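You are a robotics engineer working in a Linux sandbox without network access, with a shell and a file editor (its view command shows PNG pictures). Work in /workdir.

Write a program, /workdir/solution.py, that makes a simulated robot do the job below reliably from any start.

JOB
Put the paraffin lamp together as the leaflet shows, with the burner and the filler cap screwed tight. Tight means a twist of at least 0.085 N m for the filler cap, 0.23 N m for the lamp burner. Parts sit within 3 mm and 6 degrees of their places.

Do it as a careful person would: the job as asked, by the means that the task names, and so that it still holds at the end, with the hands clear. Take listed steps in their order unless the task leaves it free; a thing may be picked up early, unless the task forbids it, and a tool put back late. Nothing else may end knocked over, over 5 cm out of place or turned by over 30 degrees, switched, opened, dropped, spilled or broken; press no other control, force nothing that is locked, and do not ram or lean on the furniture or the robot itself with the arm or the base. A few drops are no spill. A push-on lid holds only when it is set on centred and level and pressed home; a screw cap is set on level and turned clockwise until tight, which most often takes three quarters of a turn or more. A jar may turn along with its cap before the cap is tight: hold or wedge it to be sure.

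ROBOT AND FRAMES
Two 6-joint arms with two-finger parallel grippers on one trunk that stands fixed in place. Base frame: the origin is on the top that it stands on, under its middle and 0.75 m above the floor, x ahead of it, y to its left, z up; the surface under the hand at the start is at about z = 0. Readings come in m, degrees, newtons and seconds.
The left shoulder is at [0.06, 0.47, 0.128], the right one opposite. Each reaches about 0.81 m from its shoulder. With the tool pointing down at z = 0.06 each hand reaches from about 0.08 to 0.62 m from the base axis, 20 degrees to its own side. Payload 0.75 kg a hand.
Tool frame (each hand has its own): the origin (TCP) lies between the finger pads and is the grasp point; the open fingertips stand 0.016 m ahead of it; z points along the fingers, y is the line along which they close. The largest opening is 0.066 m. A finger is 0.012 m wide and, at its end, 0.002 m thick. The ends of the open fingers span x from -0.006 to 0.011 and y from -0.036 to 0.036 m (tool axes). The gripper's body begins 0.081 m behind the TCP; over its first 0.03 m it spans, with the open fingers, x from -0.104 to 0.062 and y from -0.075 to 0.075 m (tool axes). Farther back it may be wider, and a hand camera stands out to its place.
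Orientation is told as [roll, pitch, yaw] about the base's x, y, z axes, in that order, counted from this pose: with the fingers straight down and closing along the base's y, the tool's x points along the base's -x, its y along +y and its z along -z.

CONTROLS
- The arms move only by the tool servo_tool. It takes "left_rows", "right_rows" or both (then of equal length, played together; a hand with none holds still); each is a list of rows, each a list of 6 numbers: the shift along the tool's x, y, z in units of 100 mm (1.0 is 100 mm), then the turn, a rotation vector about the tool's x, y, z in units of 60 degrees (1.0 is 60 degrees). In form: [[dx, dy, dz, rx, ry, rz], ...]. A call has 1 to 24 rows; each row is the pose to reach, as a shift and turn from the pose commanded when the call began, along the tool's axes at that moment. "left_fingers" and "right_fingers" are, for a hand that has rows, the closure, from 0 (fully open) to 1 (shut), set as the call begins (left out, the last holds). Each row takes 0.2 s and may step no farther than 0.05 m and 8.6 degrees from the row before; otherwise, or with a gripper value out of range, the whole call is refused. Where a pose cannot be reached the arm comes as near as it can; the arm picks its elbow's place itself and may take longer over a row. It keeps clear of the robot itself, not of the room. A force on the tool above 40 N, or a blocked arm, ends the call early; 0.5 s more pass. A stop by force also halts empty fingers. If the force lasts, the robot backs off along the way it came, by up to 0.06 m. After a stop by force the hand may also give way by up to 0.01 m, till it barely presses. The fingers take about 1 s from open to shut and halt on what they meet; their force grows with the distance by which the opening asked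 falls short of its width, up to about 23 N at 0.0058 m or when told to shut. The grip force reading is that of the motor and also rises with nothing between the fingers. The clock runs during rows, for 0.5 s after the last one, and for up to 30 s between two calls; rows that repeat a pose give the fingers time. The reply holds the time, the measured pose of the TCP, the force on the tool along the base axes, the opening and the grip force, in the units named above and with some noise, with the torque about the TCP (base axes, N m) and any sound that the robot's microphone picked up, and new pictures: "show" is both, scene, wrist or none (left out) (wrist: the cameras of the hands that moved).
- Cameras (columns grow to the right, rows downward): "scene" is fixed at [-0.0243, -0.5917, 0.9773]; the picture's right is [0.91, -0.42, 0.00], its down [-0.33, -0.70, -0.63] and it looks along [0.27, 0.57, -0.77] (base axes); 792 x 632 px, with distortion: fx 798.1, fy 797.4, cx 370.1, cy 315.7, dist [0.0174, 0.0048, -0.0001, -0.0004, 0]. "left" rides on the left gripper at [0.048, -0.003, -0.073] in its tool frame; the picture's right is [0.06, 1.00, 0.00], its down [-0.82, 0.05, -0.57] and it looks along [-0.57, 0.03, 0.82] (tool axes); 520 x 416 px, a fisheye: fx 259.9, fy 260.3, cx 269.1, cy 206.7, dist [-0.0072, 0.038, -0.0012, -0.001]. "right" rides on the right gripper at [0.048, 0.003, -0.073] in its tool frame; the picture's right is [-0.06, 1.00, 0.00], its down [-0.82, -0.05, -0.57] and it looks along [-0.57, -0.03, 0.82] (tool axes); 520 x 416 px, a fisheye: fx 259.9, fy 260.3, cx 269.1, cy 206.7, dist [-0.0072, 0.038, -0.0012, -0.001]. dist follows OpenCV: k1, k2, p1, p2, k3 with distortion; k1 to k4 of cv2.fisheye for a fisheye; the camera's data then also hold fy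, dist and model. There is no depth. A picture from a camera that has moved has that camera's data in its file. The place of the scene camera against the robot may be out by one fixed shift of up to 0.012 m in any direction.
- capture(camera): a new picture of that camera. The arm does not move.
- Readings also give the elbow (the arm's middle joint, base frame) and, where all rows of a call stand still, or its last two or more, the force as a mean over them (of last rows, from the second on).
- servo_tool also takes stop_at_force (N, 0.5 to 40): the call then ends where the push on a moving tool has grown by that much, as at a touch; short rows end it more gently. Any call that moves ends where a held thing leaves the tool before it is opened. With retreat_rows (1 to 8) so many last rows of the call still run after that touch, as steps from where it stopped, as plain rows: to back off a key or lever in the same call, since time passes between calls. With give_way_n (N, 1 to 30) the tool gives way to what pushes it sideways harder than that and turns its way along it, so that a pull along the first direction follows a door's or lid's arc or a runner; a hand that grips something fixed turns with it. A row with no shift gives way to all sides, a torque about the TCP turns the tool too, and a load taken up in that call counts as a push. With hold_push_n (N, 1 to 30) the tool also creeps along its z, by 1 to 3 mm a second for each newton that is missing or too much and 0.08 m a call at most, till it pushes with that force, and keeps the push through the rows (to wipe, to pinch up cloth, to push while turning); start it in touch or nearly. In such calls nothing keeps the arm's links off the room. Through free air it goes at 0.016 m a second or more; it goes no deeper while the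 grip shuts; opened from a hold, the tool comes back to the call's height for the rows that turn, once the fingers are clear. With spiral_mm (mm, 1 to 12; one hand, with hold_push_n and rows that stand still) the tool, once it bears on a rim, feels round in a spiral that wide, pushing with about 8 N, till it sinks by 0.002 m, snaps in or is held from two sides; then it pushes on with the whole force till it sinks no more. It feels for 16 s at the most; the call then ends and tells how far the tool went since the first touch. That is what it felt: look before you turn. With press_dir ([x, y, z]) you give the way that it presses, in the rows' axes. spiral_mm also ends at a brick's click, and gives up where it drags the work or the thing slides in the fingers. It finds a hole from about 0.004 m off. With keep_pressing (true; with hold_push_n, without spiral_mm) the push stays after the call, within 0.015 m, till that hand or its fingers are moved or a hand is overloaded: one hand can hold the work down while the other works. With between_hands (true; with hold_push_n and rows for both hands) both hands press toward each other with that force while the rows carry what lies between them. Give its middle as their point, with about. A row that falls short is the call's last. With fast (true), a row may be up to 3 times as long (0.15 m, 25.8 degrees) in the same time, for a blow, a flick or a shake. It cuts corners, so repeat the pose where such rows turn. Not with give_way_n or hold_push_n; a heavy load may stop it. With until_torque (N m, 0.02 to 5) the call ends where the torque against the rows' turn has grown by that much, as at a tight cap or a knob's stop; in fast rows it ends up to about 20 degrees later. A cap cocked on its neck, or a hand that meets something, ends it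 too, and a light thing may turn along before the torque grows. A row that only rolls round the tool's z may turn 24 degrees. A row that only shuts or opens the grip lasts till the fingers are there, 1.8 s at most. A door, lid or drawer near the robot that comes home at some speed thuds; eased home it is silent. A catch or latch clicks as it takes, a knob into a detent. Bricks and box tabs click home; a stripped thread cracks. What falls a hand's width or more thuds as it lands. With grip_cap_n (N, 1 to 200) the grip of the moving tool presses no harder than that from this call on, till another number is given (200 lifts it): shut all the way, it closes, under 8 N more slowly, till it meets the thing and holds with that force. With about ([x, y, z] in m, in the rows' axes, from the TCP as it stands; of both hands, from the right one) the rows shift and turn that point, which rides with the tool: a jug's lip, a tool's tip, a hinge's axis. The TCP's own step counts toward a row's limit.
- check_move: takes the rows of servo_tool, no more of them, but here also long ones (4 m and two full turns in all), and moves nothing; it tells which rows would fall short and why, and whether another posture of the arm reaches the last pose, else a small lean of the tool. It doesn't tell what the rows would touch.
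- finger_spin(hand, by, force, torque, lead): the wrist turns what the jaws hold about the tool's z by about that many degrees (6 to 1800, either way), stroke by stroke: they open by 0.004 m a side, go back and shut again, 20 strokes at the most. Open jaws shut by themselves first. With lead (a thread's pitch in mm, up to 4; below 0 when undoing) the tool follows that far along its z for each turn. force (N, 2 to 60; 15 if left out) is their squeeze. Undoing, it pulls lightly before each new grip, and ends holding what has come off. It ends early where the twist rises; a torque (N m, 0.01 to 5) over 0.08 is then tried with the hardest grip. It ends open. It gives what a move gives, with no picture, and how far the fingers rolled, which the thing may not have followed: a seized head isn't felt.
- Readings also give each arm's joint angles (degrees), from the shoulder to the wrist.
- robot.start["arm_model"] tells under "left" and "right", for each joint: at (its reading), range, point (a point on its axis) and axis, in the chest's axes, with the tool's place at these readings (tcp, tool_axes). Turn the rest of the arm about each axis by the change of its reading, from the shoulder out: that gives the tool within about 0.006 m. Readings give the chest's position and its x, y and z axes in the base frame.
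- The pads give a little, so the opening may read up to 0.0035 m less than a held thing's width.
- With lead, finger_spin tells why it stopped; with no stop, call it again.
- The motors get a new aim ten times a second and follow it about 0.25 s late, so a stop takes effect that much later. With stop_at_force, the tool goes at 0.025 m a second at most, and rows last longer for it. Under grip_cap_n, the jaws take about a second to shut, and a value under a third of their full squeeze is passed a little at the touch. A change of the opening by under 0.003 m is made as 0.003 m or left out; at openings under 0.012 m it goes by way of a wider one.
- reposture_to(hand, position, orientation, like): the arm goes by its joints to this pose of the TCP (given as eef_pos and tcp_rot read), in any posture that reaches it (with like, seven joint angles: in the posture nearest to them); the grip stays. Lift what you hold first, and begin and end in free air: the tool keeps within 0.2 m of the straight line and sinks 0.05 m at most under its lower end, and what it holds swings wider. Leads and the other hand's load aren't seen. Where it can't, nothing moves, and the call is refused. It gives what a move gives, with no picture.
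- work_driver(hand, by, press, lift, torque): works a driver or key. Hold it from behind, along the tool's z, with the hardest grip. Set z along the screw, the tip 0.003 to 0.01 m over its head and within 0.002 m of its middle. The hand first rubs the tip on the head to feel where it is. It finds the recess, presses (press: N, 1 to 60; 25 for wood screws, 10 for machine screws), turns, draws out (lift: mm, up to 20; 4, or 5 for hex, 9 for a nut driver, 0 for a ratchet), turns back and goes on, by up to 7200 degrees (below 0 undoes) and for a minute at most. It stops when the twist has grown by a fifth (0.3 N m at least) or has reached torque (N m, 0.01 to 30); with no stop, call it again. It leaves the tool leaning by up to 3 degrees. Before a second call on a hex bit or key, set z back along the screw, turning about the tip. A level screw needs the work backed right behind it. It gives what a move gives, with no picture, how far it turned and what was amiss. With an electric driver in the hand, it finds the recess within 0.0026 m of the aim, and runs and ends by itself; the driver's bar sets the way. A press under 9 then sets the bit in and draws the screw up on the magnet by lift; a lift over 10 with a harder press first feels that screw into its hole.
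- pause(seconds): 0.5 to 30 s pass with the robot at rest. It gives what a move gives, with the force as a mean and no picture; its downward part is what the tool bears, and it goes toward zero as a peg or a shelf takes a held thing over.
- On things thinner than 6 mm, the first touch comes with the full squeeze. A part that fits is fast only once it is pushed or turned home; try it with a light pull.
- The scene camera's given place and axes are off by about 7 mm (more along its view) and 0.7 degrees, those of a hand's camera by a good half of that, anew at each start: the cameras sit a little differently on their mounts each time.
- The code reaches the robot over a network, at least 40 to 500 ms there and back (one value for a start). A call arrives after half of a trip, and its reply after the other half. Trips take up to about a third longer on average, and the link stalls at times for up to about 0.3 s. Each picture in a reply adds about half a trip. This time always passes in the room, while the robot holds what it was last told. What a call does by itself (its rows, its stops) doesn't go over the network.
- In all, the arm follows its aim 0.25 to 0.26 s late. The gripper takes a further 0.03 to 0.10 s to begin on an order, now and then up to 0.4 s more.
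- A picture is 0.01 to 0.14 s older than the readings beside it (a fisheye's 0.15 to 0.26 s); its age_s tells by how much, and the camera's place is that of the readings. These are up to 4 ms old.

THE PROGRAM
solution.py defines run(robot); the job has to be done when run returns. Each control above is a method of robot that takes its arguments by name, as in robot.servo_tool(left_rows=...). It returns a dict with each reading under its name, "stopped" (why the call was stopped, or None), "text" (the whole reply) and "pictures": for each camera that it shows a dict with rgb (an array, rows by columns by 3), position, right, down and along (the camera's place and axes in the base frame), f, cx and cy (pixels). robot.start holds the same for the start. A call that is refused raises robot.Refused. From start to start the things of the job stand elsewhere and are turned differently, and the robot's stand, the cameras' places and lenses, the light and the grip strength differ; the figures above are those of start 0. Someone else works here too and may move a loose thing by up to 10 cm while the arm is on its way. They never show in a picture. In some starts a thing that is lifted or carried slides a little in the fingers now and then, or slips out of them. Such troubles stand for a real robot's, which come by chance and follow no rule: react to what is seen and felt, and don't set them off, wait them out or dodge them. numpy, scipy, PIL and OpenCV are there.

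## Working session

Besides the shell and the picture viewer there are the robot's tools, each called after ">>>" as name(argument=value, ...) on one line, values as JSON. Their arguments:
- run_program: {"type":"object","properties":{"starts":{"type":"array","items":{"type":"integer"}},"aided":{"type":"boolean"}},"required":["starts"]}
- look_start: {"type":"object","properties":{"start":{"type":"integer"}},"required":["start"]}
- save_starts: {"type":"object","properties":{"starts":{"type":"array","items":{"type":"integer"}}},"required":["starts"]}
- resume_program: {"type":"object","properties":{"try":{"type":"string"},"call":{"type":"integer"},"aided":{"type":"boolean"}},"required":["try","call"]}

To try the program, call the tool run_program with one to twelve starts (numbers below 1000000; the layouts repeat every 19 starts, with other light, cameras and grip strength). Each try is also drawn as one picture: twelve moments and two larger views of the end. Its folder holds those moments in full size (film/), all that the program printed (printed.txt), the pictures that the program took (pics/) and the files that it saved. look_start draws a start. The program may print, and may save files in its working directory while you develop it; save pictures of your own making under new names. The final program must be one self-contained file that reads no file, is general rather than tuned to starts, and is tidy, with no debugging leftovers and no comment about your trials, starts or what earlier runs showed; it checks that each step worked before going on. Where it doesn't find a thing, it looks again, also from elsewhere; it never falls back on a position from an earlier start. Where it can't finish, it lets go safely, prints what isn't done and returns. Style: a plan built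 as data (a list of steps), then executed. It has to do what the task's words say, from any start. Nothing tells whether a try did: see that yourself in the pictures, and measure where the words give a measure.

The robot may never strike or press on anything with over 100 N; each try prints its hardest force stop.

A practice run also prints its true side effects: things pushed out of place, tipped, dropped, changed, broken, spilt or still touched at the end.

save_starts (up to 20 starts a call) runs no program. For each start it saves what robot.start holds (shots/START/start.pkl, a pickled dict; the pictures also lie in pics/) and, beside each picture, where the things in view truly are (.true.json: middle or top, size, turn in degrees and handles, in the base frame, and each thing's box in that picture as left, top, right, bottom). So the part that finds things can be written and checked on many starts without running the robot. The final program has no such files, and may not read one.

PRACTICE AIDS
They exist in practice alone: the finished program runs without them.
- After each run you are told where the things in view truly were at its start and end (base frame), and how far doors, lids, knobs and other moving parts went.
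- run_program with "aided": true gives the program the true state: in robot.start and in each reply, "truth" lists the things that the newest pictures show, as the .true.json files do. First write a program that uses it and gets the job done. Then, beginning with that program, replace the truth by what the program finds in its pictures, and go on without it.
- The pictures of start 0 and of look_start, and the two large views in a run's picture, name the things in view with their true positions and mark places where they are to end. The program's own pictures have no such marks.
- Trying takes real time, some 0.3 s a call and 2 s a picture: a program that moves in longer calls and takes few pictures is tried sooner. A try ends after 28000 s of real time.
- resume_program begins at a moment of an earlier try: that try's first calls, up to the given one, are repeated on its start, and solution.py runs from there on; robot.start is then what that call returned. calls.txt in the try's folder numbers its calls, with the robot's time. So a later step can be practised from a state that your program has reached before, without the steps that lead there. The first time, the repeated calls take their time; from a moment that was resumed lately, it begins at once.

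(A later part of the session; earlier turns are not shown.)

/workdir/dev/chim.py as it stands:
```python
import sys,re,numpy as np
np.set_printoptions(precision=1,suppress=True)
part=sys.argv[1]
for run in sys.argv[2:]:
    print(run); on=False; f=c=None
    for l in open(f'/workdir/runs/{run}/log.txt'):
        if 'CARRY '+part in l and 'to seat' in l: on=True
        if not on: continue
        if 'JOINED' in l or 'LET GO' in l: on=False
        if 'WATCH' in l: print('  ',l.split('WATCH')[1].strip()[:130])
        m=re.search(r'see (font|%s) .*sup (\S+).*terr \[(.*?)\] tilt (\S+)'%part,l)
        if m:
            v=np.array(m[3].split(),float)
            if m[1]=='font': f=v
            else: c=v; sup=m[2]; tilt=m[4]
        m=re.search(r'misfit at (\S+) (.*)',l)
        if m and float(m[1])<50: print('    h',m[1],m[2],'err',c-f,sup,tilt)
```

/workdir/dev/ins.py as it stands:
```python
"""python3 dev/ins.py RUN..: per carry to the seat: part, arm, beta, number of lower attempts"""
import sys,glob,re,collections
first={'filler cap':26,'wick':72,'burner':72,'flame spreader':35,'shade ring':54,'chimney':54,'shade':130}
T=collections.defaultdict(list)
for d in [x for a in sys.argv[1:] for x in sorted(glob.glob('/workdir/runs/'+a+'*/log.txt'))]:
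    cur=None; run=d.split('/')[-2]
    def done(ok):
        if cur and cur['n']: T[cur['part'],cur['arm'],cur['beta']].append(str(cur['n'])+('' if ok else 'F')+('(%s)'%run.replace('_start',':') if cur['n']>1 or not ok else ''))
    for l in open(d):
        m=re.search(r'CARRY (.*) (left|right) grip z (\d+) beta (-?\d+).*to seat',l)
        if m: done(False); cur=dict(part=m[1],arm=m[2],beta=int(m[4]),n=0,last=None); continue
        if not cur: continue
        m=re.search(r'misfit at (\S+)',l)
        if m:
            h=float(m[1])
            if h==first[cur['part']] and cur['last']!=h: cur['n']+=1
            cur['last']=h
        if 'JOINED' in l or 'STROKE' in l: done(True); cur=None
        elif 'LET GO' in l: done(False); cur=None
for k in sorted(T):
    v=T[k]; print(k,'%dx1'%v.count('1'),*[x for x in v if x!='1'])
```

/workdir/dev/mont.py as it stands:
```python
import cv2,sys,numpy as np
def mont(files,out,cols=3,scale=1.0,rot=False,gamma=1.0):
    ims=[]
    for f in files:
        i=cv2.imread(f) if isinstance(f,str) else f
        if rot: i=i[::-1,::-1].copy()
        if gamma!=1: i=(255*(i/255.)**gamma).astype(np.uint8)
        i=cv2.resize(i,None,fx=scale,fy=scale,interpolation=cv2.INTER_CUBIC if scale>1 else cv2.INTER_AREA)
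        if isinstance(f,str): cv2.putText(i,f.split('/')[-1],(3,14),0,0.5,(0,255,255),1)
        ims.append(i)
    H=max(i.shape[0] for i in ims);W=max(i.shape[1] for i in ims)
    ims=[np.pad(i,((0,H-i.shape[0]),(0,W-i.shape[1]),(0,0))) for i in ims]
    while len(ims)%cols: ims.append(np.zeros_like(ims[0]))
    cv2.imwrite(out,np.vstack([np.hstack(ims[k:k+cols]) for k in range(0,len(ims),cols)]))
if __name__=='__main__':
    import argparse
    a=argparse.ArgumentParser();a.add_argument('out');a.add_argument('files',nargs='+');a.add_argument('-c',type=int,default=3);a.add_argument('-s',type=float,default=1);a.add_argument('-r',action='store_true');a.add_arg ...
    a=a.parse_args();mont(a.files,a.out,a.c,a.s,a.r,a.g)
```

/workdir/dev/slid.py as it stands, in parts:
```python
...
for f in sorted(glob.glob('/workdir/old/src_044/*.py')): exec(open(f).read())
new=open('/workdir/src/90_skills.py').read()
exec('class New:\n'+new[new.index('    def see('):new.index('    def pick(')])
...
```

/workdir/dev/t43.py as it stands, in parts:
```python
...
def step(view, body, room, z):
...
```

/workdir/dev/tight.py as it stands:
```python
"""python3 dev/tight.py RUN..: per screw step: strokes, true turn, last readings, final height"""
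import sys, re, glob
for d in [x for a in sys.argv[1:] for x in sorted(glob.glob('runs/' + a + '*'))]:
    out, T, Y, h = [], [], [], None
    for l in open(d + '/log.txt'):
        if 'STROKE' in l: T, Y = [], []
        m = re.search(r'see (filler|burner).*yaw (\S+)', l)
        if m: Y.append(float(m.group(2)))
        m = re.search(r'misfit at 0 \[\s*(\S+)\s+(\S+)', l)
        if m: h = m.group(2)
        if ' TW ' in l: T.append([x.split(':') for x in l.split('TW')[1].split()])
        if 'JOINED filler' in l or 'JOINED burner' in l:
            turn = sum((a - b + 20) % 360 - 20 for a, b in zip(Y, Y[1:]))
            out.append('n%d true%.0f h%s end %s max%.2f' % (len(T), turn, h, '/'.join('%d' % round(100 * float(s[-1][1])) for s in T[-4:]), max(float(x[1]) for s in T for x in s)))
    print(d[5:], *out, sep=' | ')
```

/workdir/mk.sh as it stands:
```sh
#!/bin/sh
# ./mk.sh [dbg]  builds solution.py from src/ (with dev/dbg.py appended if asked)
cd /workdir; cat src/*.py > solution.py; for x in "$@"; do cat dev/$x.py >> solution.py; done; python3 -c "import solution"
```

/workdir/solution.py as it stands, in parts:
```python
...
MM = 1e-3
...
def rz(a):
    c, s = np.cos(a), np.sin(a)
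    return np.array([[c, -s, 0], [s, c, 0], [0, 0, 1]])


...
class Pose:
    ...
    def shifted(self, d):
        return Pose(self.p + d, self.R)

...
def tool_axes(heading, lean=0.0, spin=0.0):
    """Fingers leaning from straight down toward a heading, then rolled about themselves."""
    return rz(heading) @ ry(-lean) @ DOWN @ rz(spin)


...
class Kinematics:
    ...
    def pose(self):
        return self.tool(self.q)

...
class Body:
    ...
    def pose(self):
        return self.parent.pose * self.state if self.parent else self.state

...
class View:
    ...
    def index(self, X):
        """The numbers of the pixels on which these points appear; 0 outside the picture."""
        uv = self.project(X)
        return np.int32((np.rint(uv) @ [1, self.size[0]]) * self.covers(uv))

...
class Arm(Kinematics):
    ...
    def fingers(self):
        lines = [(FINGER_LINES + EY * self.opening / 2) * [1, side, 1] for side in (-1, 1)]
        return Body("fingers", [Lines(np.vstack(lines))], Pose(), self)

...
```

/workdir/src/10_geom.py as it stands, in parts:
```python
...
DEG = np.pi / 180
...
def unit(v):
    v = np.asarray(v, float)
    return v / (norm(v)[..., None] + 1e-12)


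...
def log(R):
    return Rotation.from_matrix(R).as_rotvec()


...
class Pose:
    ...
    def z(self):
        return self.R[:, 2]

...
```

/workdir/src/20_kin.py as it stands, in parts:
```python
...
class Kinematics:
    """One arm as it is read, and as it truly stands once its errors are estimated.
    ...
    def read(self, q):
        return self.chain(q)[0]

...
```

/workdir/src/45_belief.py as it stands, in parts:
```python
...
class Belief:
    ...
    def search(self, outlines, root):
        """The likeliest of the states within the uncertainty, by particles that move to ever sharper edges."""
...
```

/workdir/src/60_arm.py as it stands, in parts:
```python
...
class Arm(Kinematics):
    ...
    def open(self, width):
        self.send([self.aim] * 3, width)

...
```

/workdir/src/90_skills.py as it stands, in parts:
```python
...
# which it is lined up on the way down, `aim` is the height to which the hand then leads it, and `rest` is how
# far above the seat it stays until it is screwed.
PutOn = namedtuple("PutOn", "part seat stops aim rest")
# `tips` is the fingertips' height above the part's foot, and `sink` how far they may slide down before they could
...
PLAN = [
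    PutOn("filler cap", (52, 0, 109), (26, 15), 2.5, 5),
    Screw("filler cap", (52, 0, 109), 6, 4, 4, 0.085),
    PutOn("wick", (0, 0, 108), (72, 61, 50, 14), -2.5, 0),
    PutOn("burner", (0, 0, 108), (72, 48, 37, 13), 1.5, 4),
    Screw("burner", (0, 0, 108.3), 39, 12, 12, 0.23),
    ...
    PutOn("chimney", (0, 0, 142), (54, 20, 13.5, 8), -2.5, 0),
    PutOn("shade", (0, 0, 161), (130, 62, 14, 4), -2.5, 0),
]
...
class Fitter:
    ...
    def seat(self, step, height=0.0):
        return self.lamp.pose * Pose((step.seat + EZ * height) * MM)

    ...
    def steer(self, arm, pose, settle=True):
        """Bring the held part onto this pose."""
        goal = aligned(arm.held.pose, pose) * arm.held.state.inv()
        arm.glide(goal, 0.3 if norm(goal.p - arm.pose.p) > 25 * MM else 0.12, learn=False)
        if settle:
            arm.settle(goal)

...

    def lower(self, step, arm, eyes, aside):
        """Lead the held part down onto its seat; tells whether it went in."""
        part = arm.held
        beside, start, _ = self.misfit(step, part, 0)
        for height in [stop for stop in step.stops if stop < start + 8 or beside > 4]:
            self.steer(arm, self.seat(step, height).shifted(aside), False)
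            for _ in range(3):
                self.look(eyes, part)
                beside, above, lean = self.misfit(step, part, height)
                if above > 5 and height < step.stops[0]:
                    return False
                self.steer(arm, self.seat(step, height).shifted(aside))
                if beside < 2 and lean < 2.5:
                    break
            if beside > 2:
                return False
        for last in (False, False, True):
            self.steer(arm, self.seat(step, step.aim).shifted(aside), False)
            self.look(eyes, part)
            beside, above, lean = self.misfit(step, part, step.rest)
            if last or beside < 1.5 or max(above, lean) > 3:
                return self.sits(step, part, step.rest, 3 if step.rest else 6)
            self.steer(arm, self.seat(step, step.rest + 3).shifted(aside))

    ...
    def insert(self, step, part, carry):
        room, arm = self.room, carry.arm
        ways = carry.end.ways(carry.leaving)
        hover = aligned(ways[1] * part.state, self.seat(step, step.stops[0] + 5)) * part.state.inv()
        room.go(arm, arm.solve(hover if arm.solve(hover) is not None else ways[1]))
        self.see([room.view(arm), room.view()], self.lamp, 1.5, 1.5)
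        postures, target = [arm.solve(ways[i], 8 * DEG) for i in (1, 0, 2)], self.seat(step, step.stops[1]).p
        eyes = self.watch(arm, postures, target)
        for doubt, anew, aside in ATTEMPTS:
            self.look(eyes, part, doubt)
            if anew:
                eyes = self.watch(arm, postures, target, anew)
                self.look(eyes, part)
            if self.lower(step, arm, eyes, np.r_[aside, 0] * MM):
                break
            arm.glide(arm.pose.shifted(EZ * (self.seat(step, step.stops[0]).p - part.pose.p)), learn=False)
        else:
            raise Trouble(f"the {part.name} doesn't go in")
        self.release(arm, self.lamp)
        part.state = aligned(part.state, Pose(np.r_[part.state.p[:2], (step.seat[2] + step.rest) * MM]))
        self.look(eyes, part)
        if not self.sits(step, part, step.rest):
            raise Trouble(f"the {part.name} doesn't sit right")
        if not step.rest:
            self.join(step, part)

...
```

>>> run_program(starts=[314,315,236,246,253,255,256,251], aided=true)

```text
start 314: the program ran to its end; ended at 1510 s after 730 calls; force stops 0; side effects: none; picture: runs/051_start314/film.png
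truly, at the start (base frame, m): round wick middle [0.141, 0.236, 0.027], turned 33.0 degrees; flame spreader middle [0.418, 0.105, 0.03], turned 151.0 degrees; shade ring middle [0.42, -0.2, 0.026], turned -12.0 degrees; lamp chimney middle [0.594, 0.002, 0.026], turned 77.0 degrees; opal lamp shade middle [0.351, 0.348, 0.052], turned 178.0 degrees; filler cap middle [0.178, 0.181, 0.019], turned -117.0 degrees; lamp burner middle [0.151, 0.055, 0.032], turned 101.0 degrees; khaki shorts middle [0.341, -0.424, 0.034], its own corners (two of the hem, then the upper outer ends) [[0.351, -0.378, 0.001], [0.222, -0.387, 0.001], [0.223, -0.491, 0.006], [0.371, -0.517, 0.002]], the middle of its top edge [0.265, -0.444, 0.001], 18% lying open; lamp font middle [0.29, 0.09, 0.095], turned -90.0 degrees; lamp board middle [0.32, 0.09, 0.012], turned -90.0 degrees; paraffin lamp leaflet middle [0.599, 0.375, 0.133], turned -86.0 degrees
truly, at the end (base frame, m): shade ring middle [0.289, 0.091, 0.168], turned 28.0 degrees; lamp chimney middle [0.289, 0.092, 0.221], turned 101.0 degrees; opal lamp shade middle [0.29, 0.092, 0.213], turned 117.0 degrees; filler cap middle [0.289, 0.04, 0.128], turned 30.0 degrees; khaki shorts middle [0.341, -0.424, 0.034], its own corners (two of the hem, then the upper outer ends) [[0.351, -0.378, 0.001], [0.222, -0.387, 0.001], [0.223, -0.491, 0.006], [0.371, -0.517, 0.002]], the middle of its top edge [0.265, -0.444, 0.001], 18% lying open; paraffin lamp leaflet middle [0.599, 0.375, 0.133], turned -86.0 degrees
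The lamp is put together.

[1386 c730 1510s] END mem 323 cpu 106

start 315: the program ran to its end; ended at 1341 s after 698 calls; force stops 0; side effects: none; picture: runs/051_start315/film.png
truly, at the start (base frame, m): round wick middle [0.227, 0.393, 0.039], turned -29.0 degrees; flame spreader middle [0.286, -0.272, 0.03], turned 39.0 degrees; shade ring middle [0.412, -0.267, 0.026], turned 77.0 degrees; lamp chimney middle [0.388, 0.225, 0.079], turned -165.0 degrees; opal lamp shade middle [0.261, 0.267, 0.052], turned -77.0 degrees; filler cap middle [0.186, 0.136, 0.019], turned 24.0 degrees; lamp burner middle [0.177, -0.132, 0.037], turned -111.0 degrees; lamp font middle [0.29, 0.04, 0.095], turned -90.0 degrees; lamp board middle [0.32, 0.04, 0.012], turned -90.0 degrees; paraffin lamp leaflet middle [0.591, 0.298, 0.133], turned -90.0 degrees
truly, at the end (base frame, m): shade ring middle [0.288, 0.042, 0.168], turned 141.0 degrees; lamp chimney middle [0.289, 0.042, 0.221], turned 164.0 degrees; opal lamp shade middle [0.288, 0.041, 0.213], turned -81.0 degrees; filler cap middle [0.289, -0.01, 0.128], turned 27.0 degrees; lamp burner middle [0.288, 0.043, 0.145], turned -105.0 degrees; khaki shorts middle [0.341, -0.473, 0.034], its own corners (two of the hem, then the upper outer ends) [[0.351, -0.428, 0.001], [0.222, -0.437, 0.001], [0.223, -0.541, 0.006], [0.371, -0.567, 0.002]], the middle of its top edge [0.265, -0.494, 0.001], 18% lying open; paraffin lamp leaflet middle [0.591, 0.298, 0.133], turned -90.0 degrees
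The lamp is put together.

[1278 c698 1341s] END mem 318 cpu 93

start 236: the program ran to its end; ended at 1545 s after 765 calls; force stops 0; side effects: none; picture: runs/051_start236/film.png
truly, at the start (base frame, m): round wick middle [0.191, 0.243, 0.039], turned 69.0 degrees; flame spreader middle [0.224, -0.27, 0.03], turned -42.0 degrees; shade ring middle [0.466, -0.267, 0.026], turned 142.0 degrees; lamp chimney middle [0.428, 0.112, 0.079], turned -139.0 degrees; opal lamp shade middle [0.353, 0.324, 0.052], turned -95.0 degrees; filler cap middle [0.256, 0.191, 0.019], turned -167.0 degrees; lamp burner middle [0.488, -0.09, 0.032], turned 22.0 degrees; lamp font middle [0.29, 0.04, 0.095], turned -90.0 degrees; lamp board middle [0.32, 0.04, 0.012], turned -90.0 degrees; paraffin lamp leaflet middle [0.627, 0.317, 0.133], turned -80.0 degrees
truly, at the end (base frame, m): shade ring middle [0.288, 0.042, 0.168], turned -147.0 degrees; lamp chimney middle [0.289, 0.042, 0.221], turned -161.0 degrees; opal lamp shade middle [0.289, 0.042, 0.213], turned 178.0 degrees; filler cap middle [0.288, -0.01, 0.128], turned 145.0 degrees; lamp burner middle [0.289, 0.042, 0.145], turned 54.0 degrees; khaki shorts middle [0.341, -0.473, 0.034], its own corners (two of the hem, then the upper outer ends) [[0.351, -0.428, 0.001], [0.222, -0.437, 0.001], [0.223, -0.541, 0.006], [0.371, -0.567, 0.002]], the middle of its top edge [0.265, -0.494, 0.001], 18% lying open
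shade: the left arm stopped: stopped in row 1 (left hand): the held thing left the tool; the commanded pose is now the measured one
The lamp is put together.

[1403 c765 1545s] END mem 316 cpu 104

start 246: the program ran to its end; ended at 1288 s after 719 calls; force stops 0; side effects: none; picture: runs/051_start246/film.png
truly, at the start (base frame, m): round wick middle [0.415, 0.08, 0.039], turned 14.0 degrees; flame spreader middle [0.15, -0.077, 0.018], turned 70.0 degrees; shade ring middle [0.453, -0.225, 0.026], turned 121.0 degrees; lamp chimney middle [0.26, 0.209, 0.079], turned 179.0 degrees; opal lamp shade middle [0.38, 0.31, 0.052], turned -90.0 degrees; filler cap middle [0.147, 0.229, 0.007], turned -164.0 degrees; lamp burner middle [0.142, 0.067, 0.025], turned 27.0 degrees; lamp font middle [0.29, 0.04, 0.095], turned -90.0 degrees; lamp board middle [0.32, 0.04, 0.012], turned -90.0 degrees; paraffin lamp leaflet middle [0.626, 0.318, 0.133], turned -100.0 degrees
truly, at the end (base frame, m): shade ring middle [0.288, 0.042, 0.168], turned -163.0 degrees; lamp chimney middle [0.289, 0.042, 0.221], turned 175.0 degrees; opal lamp shade middle [0.288, 0.041, 0.213], turned -99.0 degrees; filler cap middle [0.288, -0.01, 0.128], turned 75.0 degrees; khaki shorts middle [0.341, -0.473, 0.034], its own corners (two of the hem, then the upper outer ends) [[0.351, -0.428, 0.001], [0.222, -0.437, 0.001], [0.223, -0.541, 0.006], [0.371, -0.567, 0.002]], the middle of its top edge [0.265, -0.494, 0.001], 18% lying open
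The lamp is put together.

[1212 c719 1288s] END mem 322 cpu 92

start 253: the program ran to its end; ended at 1374 s after 795 calls; force stops 0; side effects: none; picture: runs/051_start253/film.png
truly, at the start (base frame, m): round wick middle [0.195, 0.222, 0.039], turned -3.0 degrees; flame spreader middle [0.255, -0.086, 0.03], turned -86.0 degrees; shade ring middle [0.418, -0.249, 0.026], turned -20.0 degrees; lamp chimney middle [0.422, 0.167, 0.079], turned 104.0 degrees; opal lamp shade middle [0.302, 0.388, 0.052], turned -89.0 degrees; filler cap middle [0.141, 0.042, 0.007], turned -113.0 degrees; lamp burner middle [0.426, -0.093, 0.037], turned -109.0 degrees; lamp font middle [0.29, 0.04, 0.095], turned -90.0 degrees; lamp board middle [0.32, 0.04, 0.012], turned -90.0 degrees; paraffin lamp leaflet middle [0.617, 0.287, 0.133], turned -98.0 degrees
truly, at the end (base frame, m): shade ring middle [0.29, 0.04, 0.168], turned 59.0 degrees; lamp chimney middle [0.289, 0.041, 0.221], turned 76.0 degrees; opal lamp shade middle [0.289, 0.039, 0.213], turned -141.0 degrees; filler cap middle [0.289, -0.011, 0.128], turned -145.0 degrees; lamp burner middle [0.289, 0.04, 0.145], turned -78.0 degrees; khaki shorts middle [0.341, -0.473, 0.034], its own corners (two of the hem, then the upper outer ends) [[0.351, -0.428, 0.001], [0.222, -0.437, 0.001], [0.223, -0.541, 0.006], [0.371, -0.567, 0.002]], the middle of its top edge [0.265, -0.494, 0.001], 18% lying open
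The lamp is put together.

[1327 c795 1374s] END mem 318 cpu 93

start 255: the program ran to its end; ended at 1475 s after 721 calls; force stops 0; side effects: none; picture: runs/051_start255/film.png
truly, at the start (base frame, m): round wick middle [0.191, 0.243, 0.039], turned 69.0 degrees; flame spreader middle [0.224, -0.27, 0.03], turned -42.0 degrees; shade ring middle [0.466, -0.267, 0.026], turned 142.0 degrees; lamp chimney middle [0.428, 0.112, 0.079], turned -139.0 degrees; opal lamp shade middle [0.353, 0.324, 0.052], turned -95.0 degrees; filler cap middle [0.256, 0.191, 0.019], turned -167.0 degrees; lamp burner middle [0.488, -0.091, 0.032], turned 22.0 degrees; lamp font middle [0.29, 0.04, 0.095], turned -90.0 degrees; lamp board middle [0.32, 0.04, 0.012], turned -90.0 degrees
truly, at the end (base frame, m): shade ring middle [0.287, 0.041, 0.168], turned -140.0 degrees; lamp chimney middle [0.288, 0.043, 0.221], turned -157.0 degrees; opal lamp shade middle [0.288, 0.04, 0.213], turned -163.0 degrees; filler cap middle [0.286, -0.01, 0.128], turned 166.0 degrees; lamp burner middle [0.289, 0.042, 0.145], turned 87.0 degrees; khaki shorts middle [0.341, -0.474, 0.034], its own corners (two of the hem, then the upper outer ends) [[0.351, -0.428, 0.001], [0.222, -0.437, 0.001], [0.223, -0.541, 0.006], [0.371, -0.567, 0.002]], the middle of its top edge [0.265, -0.494, 0.001], 18% lying open
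chimney: the left arm stopped: stopped in row 4 (left hand): the held thing left the tool; the commanded pose is now the measured one
The lamp is put together.

[1321 c721 1474s] END mem 316 cpu 105

start 256: the program ran to its end; ended at 1263 s after 679 calls; force stops 0; side effects: none; picture: runs/051_start256/film.png
truly, at the start (base frame, m): round wick middle [0.145, 0.191, 0.027], turned 18.0 degrees; flame spreader middle [0.425, -0.309, 0.03], turned -114.0 degrees; shade ring middle [0.448, -0.174, 0.026], turned 48.0 degrees; lamp chimney middle [0.234, 0.293, 0.079], turned -37.0 degrees; opal lamp shade middle [0.39, 0.246, 0.052], turned -80.0 degrees; filler cap middle [0.4, 0.08, 0.019], turned 113.0 degrees; lamp burner middle [0.242, -0.297, 0.037], turned -2.0 degrees; lamp font middle [0.29, 0.04, 0.095], turned -90.0 degrees; lamp board middle [0.32, 0.04, 0.012], turned -90.0 degrees; paraffin lamp leaflet middle [0.602, 0.307, 0.133], turned -85.0 degrees
truly, at the end (base frame, m): shade ring middle [0.289, 0.042, 0.168], turned 123.0 degrees; lamp chimney middle [0.289, 0.041, 0.221], turned -55.0 degrees; opal lamp shade middle [0.287, 0.041, 0.213], turned -91.0 degrees; filler cap middle [0.289, -0.01, 0.128], turned 130.0 degrees; lamp burner middle [0.29, 0.041, 0.145], turned 16.0 degrees; khaki shorts middle [0.341, -0.473, 0.034], its own corners (two of the hem, then the upper outer ends) [[0.351, -0.428, 0.001], [0.222, -0.437, 0.001], [0.223, -0.541, 0.006], [0.371, -0.567, 0.002]], the middle of its top edge [0.265, -0.494, 0.001], 18% lying open; paraffin lamp leaflet middle [0.602, 0.307, 0.133], turned -85.0 degrees
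The lamp is put together.

[1185 c679 1263s] END mem 320 cpu 91

start 251: the program ran to its end; ended at 1499 s after 802 calls; force stops 0; side effects: none; picture: runs/051_start251/film.png
truly, at the start (base frame, m): round wick middle [0.452, -0.006, 0.039], turned -179.0 degrees; flame spreader middle [0.149, -0.049, 0.018], turned -169.0 degrees; shade ring middle [0.43, -0.202, 0.026], turned -40.0 degrees; lamp chimney middle [0.209, 0.37, 0.079], turned 45.0 degrees; opal lamp shade middle [0.347, 0.33, 0.052], turned 103.0 degrees; filler cap middle [0.128, 0.233, 0.007], turned -43.0 degrees; lamp burner middle [0.259, -0.11, 0.037], turned -90.0 degrees; lamp font middle [0.29, 0.04, 0.095], turned -90.0 degrees; lamp board middle [0.32, 0.04, 0.012], turned -90.0 degrees; paraffin lamp leaflet middle [0.622, 0.276, 0.133], turned -81.0 degrees; khaki shorts middle [0.341, -0.474, 0.034], its own corners (two of the hem, then the upper outer ends) [[0.351, -0.428, 0.001], [0.222, -0.437, 0.001], [0.223, -0.541, 0.006], [0.371, -0.567, 0.002]], the middle of its top edge [0.265, -0.494, 0.001], 18% lying open
truly, at the end (base frame, m): shade ring middle [0.285, 0.043, 0.168], turned 33.0 degrees; lamp chimney middle [0.284, 0.043, 0.221], turned 17.0 degrees; opal lamp shade middle [0.285, 0.041, 0.213], turned 108.0 degrees; filler cap middle [0.28, -0.009, 0.128], turned 119.0 degrees; lamp burner middle [0.284, 0.043, 0.145], turned -95.0 degrees; khaki shorts middle [0.341, -0.474, 0.034], its own corners (two of the hem, then the upper outer ends) [[0.351, -0.428, 0.001], [0.222, -0.437, 0.001], [0.223, -0.541, 0.006], [0.371, -0.567, 0.002]], the middle of its top edge [0.265, -0.494, 0.001], 18% lying open
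The lamp is put together.

[1353 c802 1499s] END mem 325 cpu 121
```

```bash
cd /workdir && export OMP_NUM_THREADS=1; python3 dev/ins.py 051 | grep -E "chimney|\(0"; python3 dev/chim.py chimney $(cd runs; ls -d 051_*) | grep -E "^051|h 13.5|h 8 " | cut -c1-100; grep -h "JOINED shade " runs/051_*/log.txt | grep -v ring | cut -c1-130; python3 dev/tight.py 051
```

```text
('chimney', 'left', 23) 7x1
('chimney', 'right', 56) 1x1
('filler cap', 'left', 23) 1x1 2(051:253)
('shade ring', 'right', 11) 6x1 2(051:253)
051_start236
    h 13.5 [0.8 0.7 0.3] [-0.3  0.7] err [0.9 0.5 1.7] 0.57 1/1
    h 8 [ 0.4 -0.2  0.4] [-0.3  0.2] err [0.9 0.1 1.2] 0.58 1/1
051_start246
    h 13.5 [ 1.3 -2.4  0.6] [-1.1 -0.7] err [-0.4  1.3  0.5] 0.52 1/1
    h 8 [ 1.8 -1.6  0.7] [-1.5 -1. ] err [-0.9  0.6  0.9] 0.51 1/1
051_start251
    h 13.5 [1.  0.6 0.5] [-0.8  0.7] err [ 0.4 -0.2  0.6] 0.60 1/1
    h 8 [ 1.3 -0.9  0.3] [-1.2 -0.4] err [ 0.6 -0.4  0.6] 0.63 0/0
051_start253
    h 13.5 [ 1.6 -2.6  0.4] [-1.6 -0.1] err [0.8 1.2 1.4] 0.52 1/1
    h 8 [ 0.7 -0.6  0.2] [-0.4  0.6] err [0.5 1.1 1. ] 0.56 1/1
051_start255
    h 13.5 [0.8 0.9 0.2] [ 0.8 -0.1] err [ 0.1 -0.3  0.9] 0.65 0/0
    h 8 [0.7 0.  0.4] [-0.7 -0.1] err [0.4 0.1 0.5] 0.65 1/0
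051_start256
    h 13.5 [0.4 0.  0.1] [-0.4 -0.1] err [0.2 0.5 1.1] 0.61 0/0
    h 8 [0.8 0.5 0.2] [-0.7 -0.4] err [-0.1  0.7  1.1] 0.59 1/0
051_start314
    h 13.5 [0.3 1.8 0.2] [ 0.2 -0.1] err [-0.5  0.2  1.7] 0.58 0/0
    h 8 [ 0.6 -0.2  0.2] [-0.3  0.5] err [-0.2  0.6  1.4] 0.53 1/1
051_start315
    h 13.5 [1.1 1.1 0.2] [-1.1 -0.3] err [-0.3  0.5  1. ] 0.61 1/1
    h 8 [1.3 1.5 0.1] [-0.9  1. ] err [0.3 0.2 1. ] 0.58 0/1
[1391 c758 1520s] JOINED shade ([0.289, 0.042, 0.213], 0, 178.0) ([0.289, 0.042, 0.095], 0, -91.0)
[1201 c713 1266s] JOINED shade ([0.288, 0.041, 0.213], 0, -99.0) ([0.288, 0.042, 0.095], 0, -91.0)
[1342 c795 1475s] JOINED shade ([0.285, 0.041, 0.213], 0, 108.0) ([0.285, 0.043, 0.095], 0, -95.0)
[1316 c789 1351s] JOINED shade ([0.289, 0.039, 0.213], 0, -141.0) ([0.29, 0.041, 0.095], 0, -91.0)
[1311 c715 1451s] JOINED shade ([0.288, 0.04, 0.213], 0, -163.0) ([0.288, 0.042, 0.095], 0, -92.0)
[1175 c673 1242s] JOINED shade ([0.287, 0.041, 0.213], 0, -91.0) ([0.289, 0.042, 0.095], 0, -90.0)
[1372 c723 1482s] JOINED shade ([0.29, 0.092, 0.213], 0, 117.0) ([0.289, 0.092, 0.095], 0, -91.0)
[1268 c692 1319s] JOINED shade ([0.288, 0.041, 0.213], 0, -81.0) ([0.289, 0.042, 0.095], 0, -90.0)
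051_start236 | n11 true734 h0.7 end 12/24/29/30 max0.30 | n5 true736 h0.2 end 5/43/55/57 max0.57
051_start246 | n11 true736 h0.6 end 15/28/18/22 max0.28 | n5 true714 h0.2 end 6/42/43/45 max0.45
051_start251 | n11 true735 h0.8 end 5/22/17/32 max0.32 | n5 true736 h0.2 end 7/43/43/47 max0.47
051_start253 | n11 true736 h0.6 end 9/20/30/29 max0.30 | n5 true720 h0.2 end 9/47/51/52 max0.52
051_start255 | n10 true718 h0.7 end 0/17/19/24 max0.24 | n5 true714 h0.3 end 9/45/37/37 max0.45
051_start256 | n11 true734 h0.7 end 10/18/19/24 max0.24 | n5 true713 h0.4 end 5/37/44/39 max0.44
051_start314 | n11 true735 h0.6 end 5/24/22/24 max0.24 | n5 true731 h0.2 end 9/44/46/46 max0.46
051_start315 | n10 true732 h0.6 end 2/22/17/18 max0.22 | n5 true731 h0.2 end 13/41/38/45 max0.45
```

```bash
cd /workdir && cat > dev/shadeoff.py <<'EOF'
"""python3 dev/shadeoff.py RUN..: true offsets of ring, chimney and shade from the font, and the shade's last looks"""
import sys,glob,re,ast,numpy as np
np.set_printoptions(precision=1,suppress=True,linewidth=200)
rows=[]
for d in [x for a in sys.argv[1:] for x in sorted(glob.glob('/workdir/runs/'+a+'*/log.txt'))]:
    J={}; looks=[]; f=c=None; on=False; arm=''
    for l in open(d):
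        m=re.search(r'JOINED (.*?) \((\[.*?\]).*?\) \((\[.*?\])',l)
        if m: J[m[1]]=(np.array(ast.literal_eval(m[2]))-ast.literal_eval(m[3]))[:2]*1e3
        m=re.search(r'CARRY shade (left|right).*beta (\S+)',l)
        if m: on=True; looks=[]; arm=m[1][0]+m[2]
        if not on: continue
        m=re.search(r'see (font|shade) .*terr \[(.*?)\]',l)
        if m:
            v=np.array(m[2].split(),float)
            if m[1]=='font': f=v
            else: c=v
        m=re.search(r'misfit at (\S+) \[(.*?)\] \[(.*?)\]',l)
        if m and f is not None and c is not None:
            e=np.array(m[3].split(),float); e=np.array([e[1],-e[0]]); x=(float(m[1]),*e,*(c-f)[:2])
            if not looks or looks[-1]!=x: looks.append(x)
    if 'shade' in J and len(looks)>2:
        rows.append(np.r_[J['shade'],J['shade ring'],J['chimney'],looks[-3][1:],looks[-2][1:],looks[-1][1:]])
        if np.hypot(*J['shade'])>2.1: print(d.split('/')[-2],arm,rows[-1])
R=np.array(rows); print(len(R),'cols: shade ring chimney | (seen xy, err xy) at 4, at seat, released'); print('mean',R.mean(0)); print('sd  ',R.std(0))
for n,a in (('shade-font',R[:,:2]),('shade-ring',R[:,:2]-R[:,2:4]),('ring-font',R[:,2:4]),('chim-font',R[:,4:6])): print(n,np.percentile(np.hypot(*a.T),[50,75,90,97,100]))
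EOF
python3 dev/shadeoff.py 037 038 039 041 042 043 045 046 050 051
```

```text
037_start27 l34 [ 1.  -2.   0.  -1.   0.  -1.   0.4  0.1 -0.9  0.9  0.7 -0.5 -0.5  1.   0.4 -0.4 -0.8  1.3]
037_start40 l34 [-1.  -2.   0.   0.   0.   0.  -1.5 -0.9  0.1  1.1 -0.3 -0.1  0.4  0.9 -0.2  0.3  0.4  1.9]
037_start45 l34 [ 1.  -2.   1.  -1.   0.  -1.   1.2  1.4 -0.6  0.4  0.3 -0.9 -1.  -0.1  0.1 -0.6 -1.2  0.4]
038_start42 l34 [-2.   1.  -1.  -1.  -1.  -1.   0.1  0.3  0.9 -0.3 -0.4  0.1  0.4 -0.5 -1.5  0.8  0.3 -0.8]
038_start74 l23 [ 2.  -2.   0.  -1.   0.   0.   0.3  0.1 -1.4  0.5  0.9 -0.1 -0.8  0.7  1.2 -0.2 -1.2  1.2]
039_start80 l34 [ 1.  -2.   0.   0.   1.   0.   1.  -1.8 -0.1 -1.1  0.7 -1.6  0.5 -0.8  1.1 -1.8  0.  -0.9]
042_start208 l34 [ 1.  -2.   0.   0.  -1.   0.  -0.   0.2  0.6  0.   0.5 -1.1 -0.2  0.3  0.6 -0.9  0.   0.6]
042_start215 l34 [ 3.  -1.  -1.   0.   1.   0.   0.  -0.4 -1.1  0.1  0.7 -0.  -1.2  0.5  1.2 -0.3 -1.3  0.5]
042_start217 l34 [ 1.  -2.   1.   0.   0.  -1.  -0.6  0.2  0.1 -0.8  0.1 -0.9 -0.4  0.   0.4 -1.  -0.6  0.7]
042_start218 l34 [ 1.  -2.   1.   0.   0.   0.   0.7 -0.7 -0.8 -0.4  0.7 -1.1 -0.7  0.5  0.8 -0.9 -0.6  0.9]
043_start234 l34 [ 0.  -3.   0.   0.   0.  -1.   1.5 -0.1  0.3  1.   0.5 -1.   0.4  1.1  0.5 -0.7  0.6  1.6]
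045_start247 l23 [-2.  -1.   0.  -1.   0.   0.   0.8 -1.4  0.4  0.  -1.2 -0.1  0.5  0.8 -1.1 -0.3  0.7  0.6]
045_start257 l23 [-1.   2.   0.   0.   0.   0.   0.6 -0.1  0.   0.  -0.7  1.2 -0.3 -0.3 -1.   2.1 -0.2  0.1]
051_start253 l34 [-1.  -2.   0.   0.  -1.   0.  -0.6  0.2  0.4  1.  -0.3  0.7  0.6  1.5 -0.5  0.1  0.7  1.7]
051_start256 l34 [-2.  -1.   0.   0.   0.  -1.  -0.4  1.  -0.3  0.4 -1.1  0.6 -0.3  0.1 -2.1  0.7 -0.1  1.2]
73 cols: shade ring chimney | (seen xy, err xy) at 4, at seat, released
mean [ 0.1 -0.9 -0.1 -0.3 -0.1 -0.2  0.1  0.1 -0.2 -0.   0.1 -0.3 -0.2  0.1 -0.1 -0.  -0.3  0.5]
sd   [0.9 0.9 0.6 0.6 0.6 0.6 0.7 1.  0.6 0.7 0.6 0.7 0.6 0.7 0.7 0.8 0.6 0.6]
shade-font [1.4 2.  2.2 2.7 3.2]
shade-ring [1.4 2.  2.2 2.9 4.1]
ring-font [1.  1.  1.4 1.4 1.4]
chim-font [1.  1.  1.  1.4 1.4]
```

```bash
cd /workdir && cat > dev/shadeoff2.py <<'EOF'
from nl import *
import re,ast
G={}
for d in [x for a in sys.argv[1:] for x in sorted(glob.glob('/workdir/runs/'+a+'*/log.txt'))]:
    T=open(d).read(); c=re.findall(r'CARRY shade (left|right) grip z \d+ beta (\S+).*to seat q \[.*?\] \[(.*?)\]',T); m=re.search(r'JOINED shade \((\[.*?\]).*?\) \((\[.*?\])',T)
    if not (c and m): continue
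    side,beta,q=c[-1]; o=(np.array(ast.literal_eval(m[1]))-ast.literal_eval(m[2]))[:2]*1e3
    K=Kinematics(np.array([.06,.47 if side=='left' else -.47,.128]),np.array([-1,1,1,-1,1,-1.]) if side=='left' else np.ones(6)); z=K.read(np.array(q.split(),float)*DEG).z
    u=unit(z[:2]); G.setdefault((side,beta),[]).append([np.arctan2(u[1],u[0])/DEG,o@u,o@[-u[1],u[0]]])
for k,v in G.items(): v=np.array(v); print(k,len(v),'heading, along, across: mean',v.mean(0),'sd',v.std(0))
EOF
python3 dev/shadeoff2.py 037 038 039 041 042 043 045 046 050 051
```

```text
('left', '34') 51 heading, along, across: mean [-66.73   0.85  -0.32] sd [12.6   0.94  0.96]
('left', '-34') 2 heading, along, across: mean [-60.76   0.77   0.07] sd [28.4   0.24  0.92]
('left', '23') 18 heading, along, across: mean [-67.56   0.57  -0.29] sd [15.29  1.03  0.96]
('left', '-23') 1 heading, along, across: mean [-39.29   0.63  -0.77] sd [0. 0. 0.]
('right', '45') 1 heading, along, across: mean [66.36 -0.92 -0.4 ] sd [0. 0. 0.]
```

```bash
cd /workdir && cp -r src old/src_051 && python3 - <<'EOF'
p='src/90_skills.py'; s=open(p).read()
def rep(a,b):
    global s
    assert s.count(a)==1,(a,s.count(a)); s=s.replace(a,b)
rep('''# far above the seat it stays until it is screwed.
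PutOn = namedtuple("PutOn", "part seat stops aim rest")''','''# far above the seat it stays until it is screwed. A part with play ends up to `drift` farther along the fingers.
PutOn = namedtuple("PutOn", "part seat stops aim rest drift", defaults=[0])''')
rep('(130, 62, 14, 4), -2.5, 0),','(130, 62, 14, 4), -2.5, 0, drift=1.4),')
rep('def lower(self, step, arm, eyes, aside):','def lower(self, step, arm, eyes):')
rep('self.steer(arm, self.seat(step, height).shifted(aside), False)','self.steer(arm, self.seat(step, height), False)')
rep('self.steer(arm, self.seat(step, height).shifted(aside))','self.steer(arm, self.seat(step, height))')
rep('self.steer(arm, self.seat(step, step.aim).shifted(aside), False)','self.steer(arm, self.seat(step, step.aim), False)')
rep('self.steer(arm, self.seat(step, step.rest + 3).shifted(aside))','self.steer(arm, self.seat(step, step.rest + 3))')
rep('if last or beside < 1.5 or','if last or beside < 1.2 or')
rep('''            if self.lower(step, arm, eyes, np.r_[aside, 0] * MM):
''','''            offset = aside - step.drift * (arm.pose.z @ self.lamp.pose.R)[:2]
            if self.lower(step._replace(seat=step.seat + np.r_[offset, 0]), arm, eyes):
''')
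open(p,'w').write(s)
EOF
diff old/src_051/90_skills.py src/90_skills.py | grep '^>' ; awk 'length>120 {print FILENAME": "FNR}' src/*.py; ./mk.sh && cp solution.py old/sol_052_clean.py && grep -c -i -E "truth|dbg|pickle|imwrite|debug" solution.py
python3 - <<'EOF'
import numpy as np, solution as S
st=S.PLAN[-1]; z=S.tool_axes(-67*S.DEG,34*S.DEG)[:,2]; R=S.rz(-90*S.DEG)
off=(0,0)-st.drift*(z@R)[:2]; s2=st._replace(seat=st.seat+np.r_[off,0]); print('tool z',z.round(2),'aim offset in base',(R@(s2.seat-st.seat)).round(2), S.PLAN.index(S.PLAN[4]))
EOF
```

```text
> # far above the seat it stays until it is screwed. A part with play ends up to `drift` farther along the fingers.
> PutOn = namedtuple("PutOn", "part seat stops aim rest drift", defaults=[0])
>     PutOn("shade", (0, 0, 161), (130, 62, 14, 4), -2.5, 0, drift=1.4),
>     def lower(self, step, arm, eyes):
>             self.steer(arm, self.seat(step, height), False)
>                 self.steer(arm, self.seat(step, height))
>             self.steer(arm, self.seat(step, step.aim), False)
>             if last or beside < 1.2 or max(above, lean) > 3:
>             self.steer(arm, self.seat(step, step.rest + 3))
>             offset = aside - step.drift * (arm.pose.z @ self.lamp.pose.R)[:2]
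>             if self.lower(step._replace(seat=step.seat + np.r_[offset, 0]), arm, eyes):
0
tool z [ 0.22 -0.51 -0.83] aim offset in base [-0.31  0.72  0.  ] 4
```

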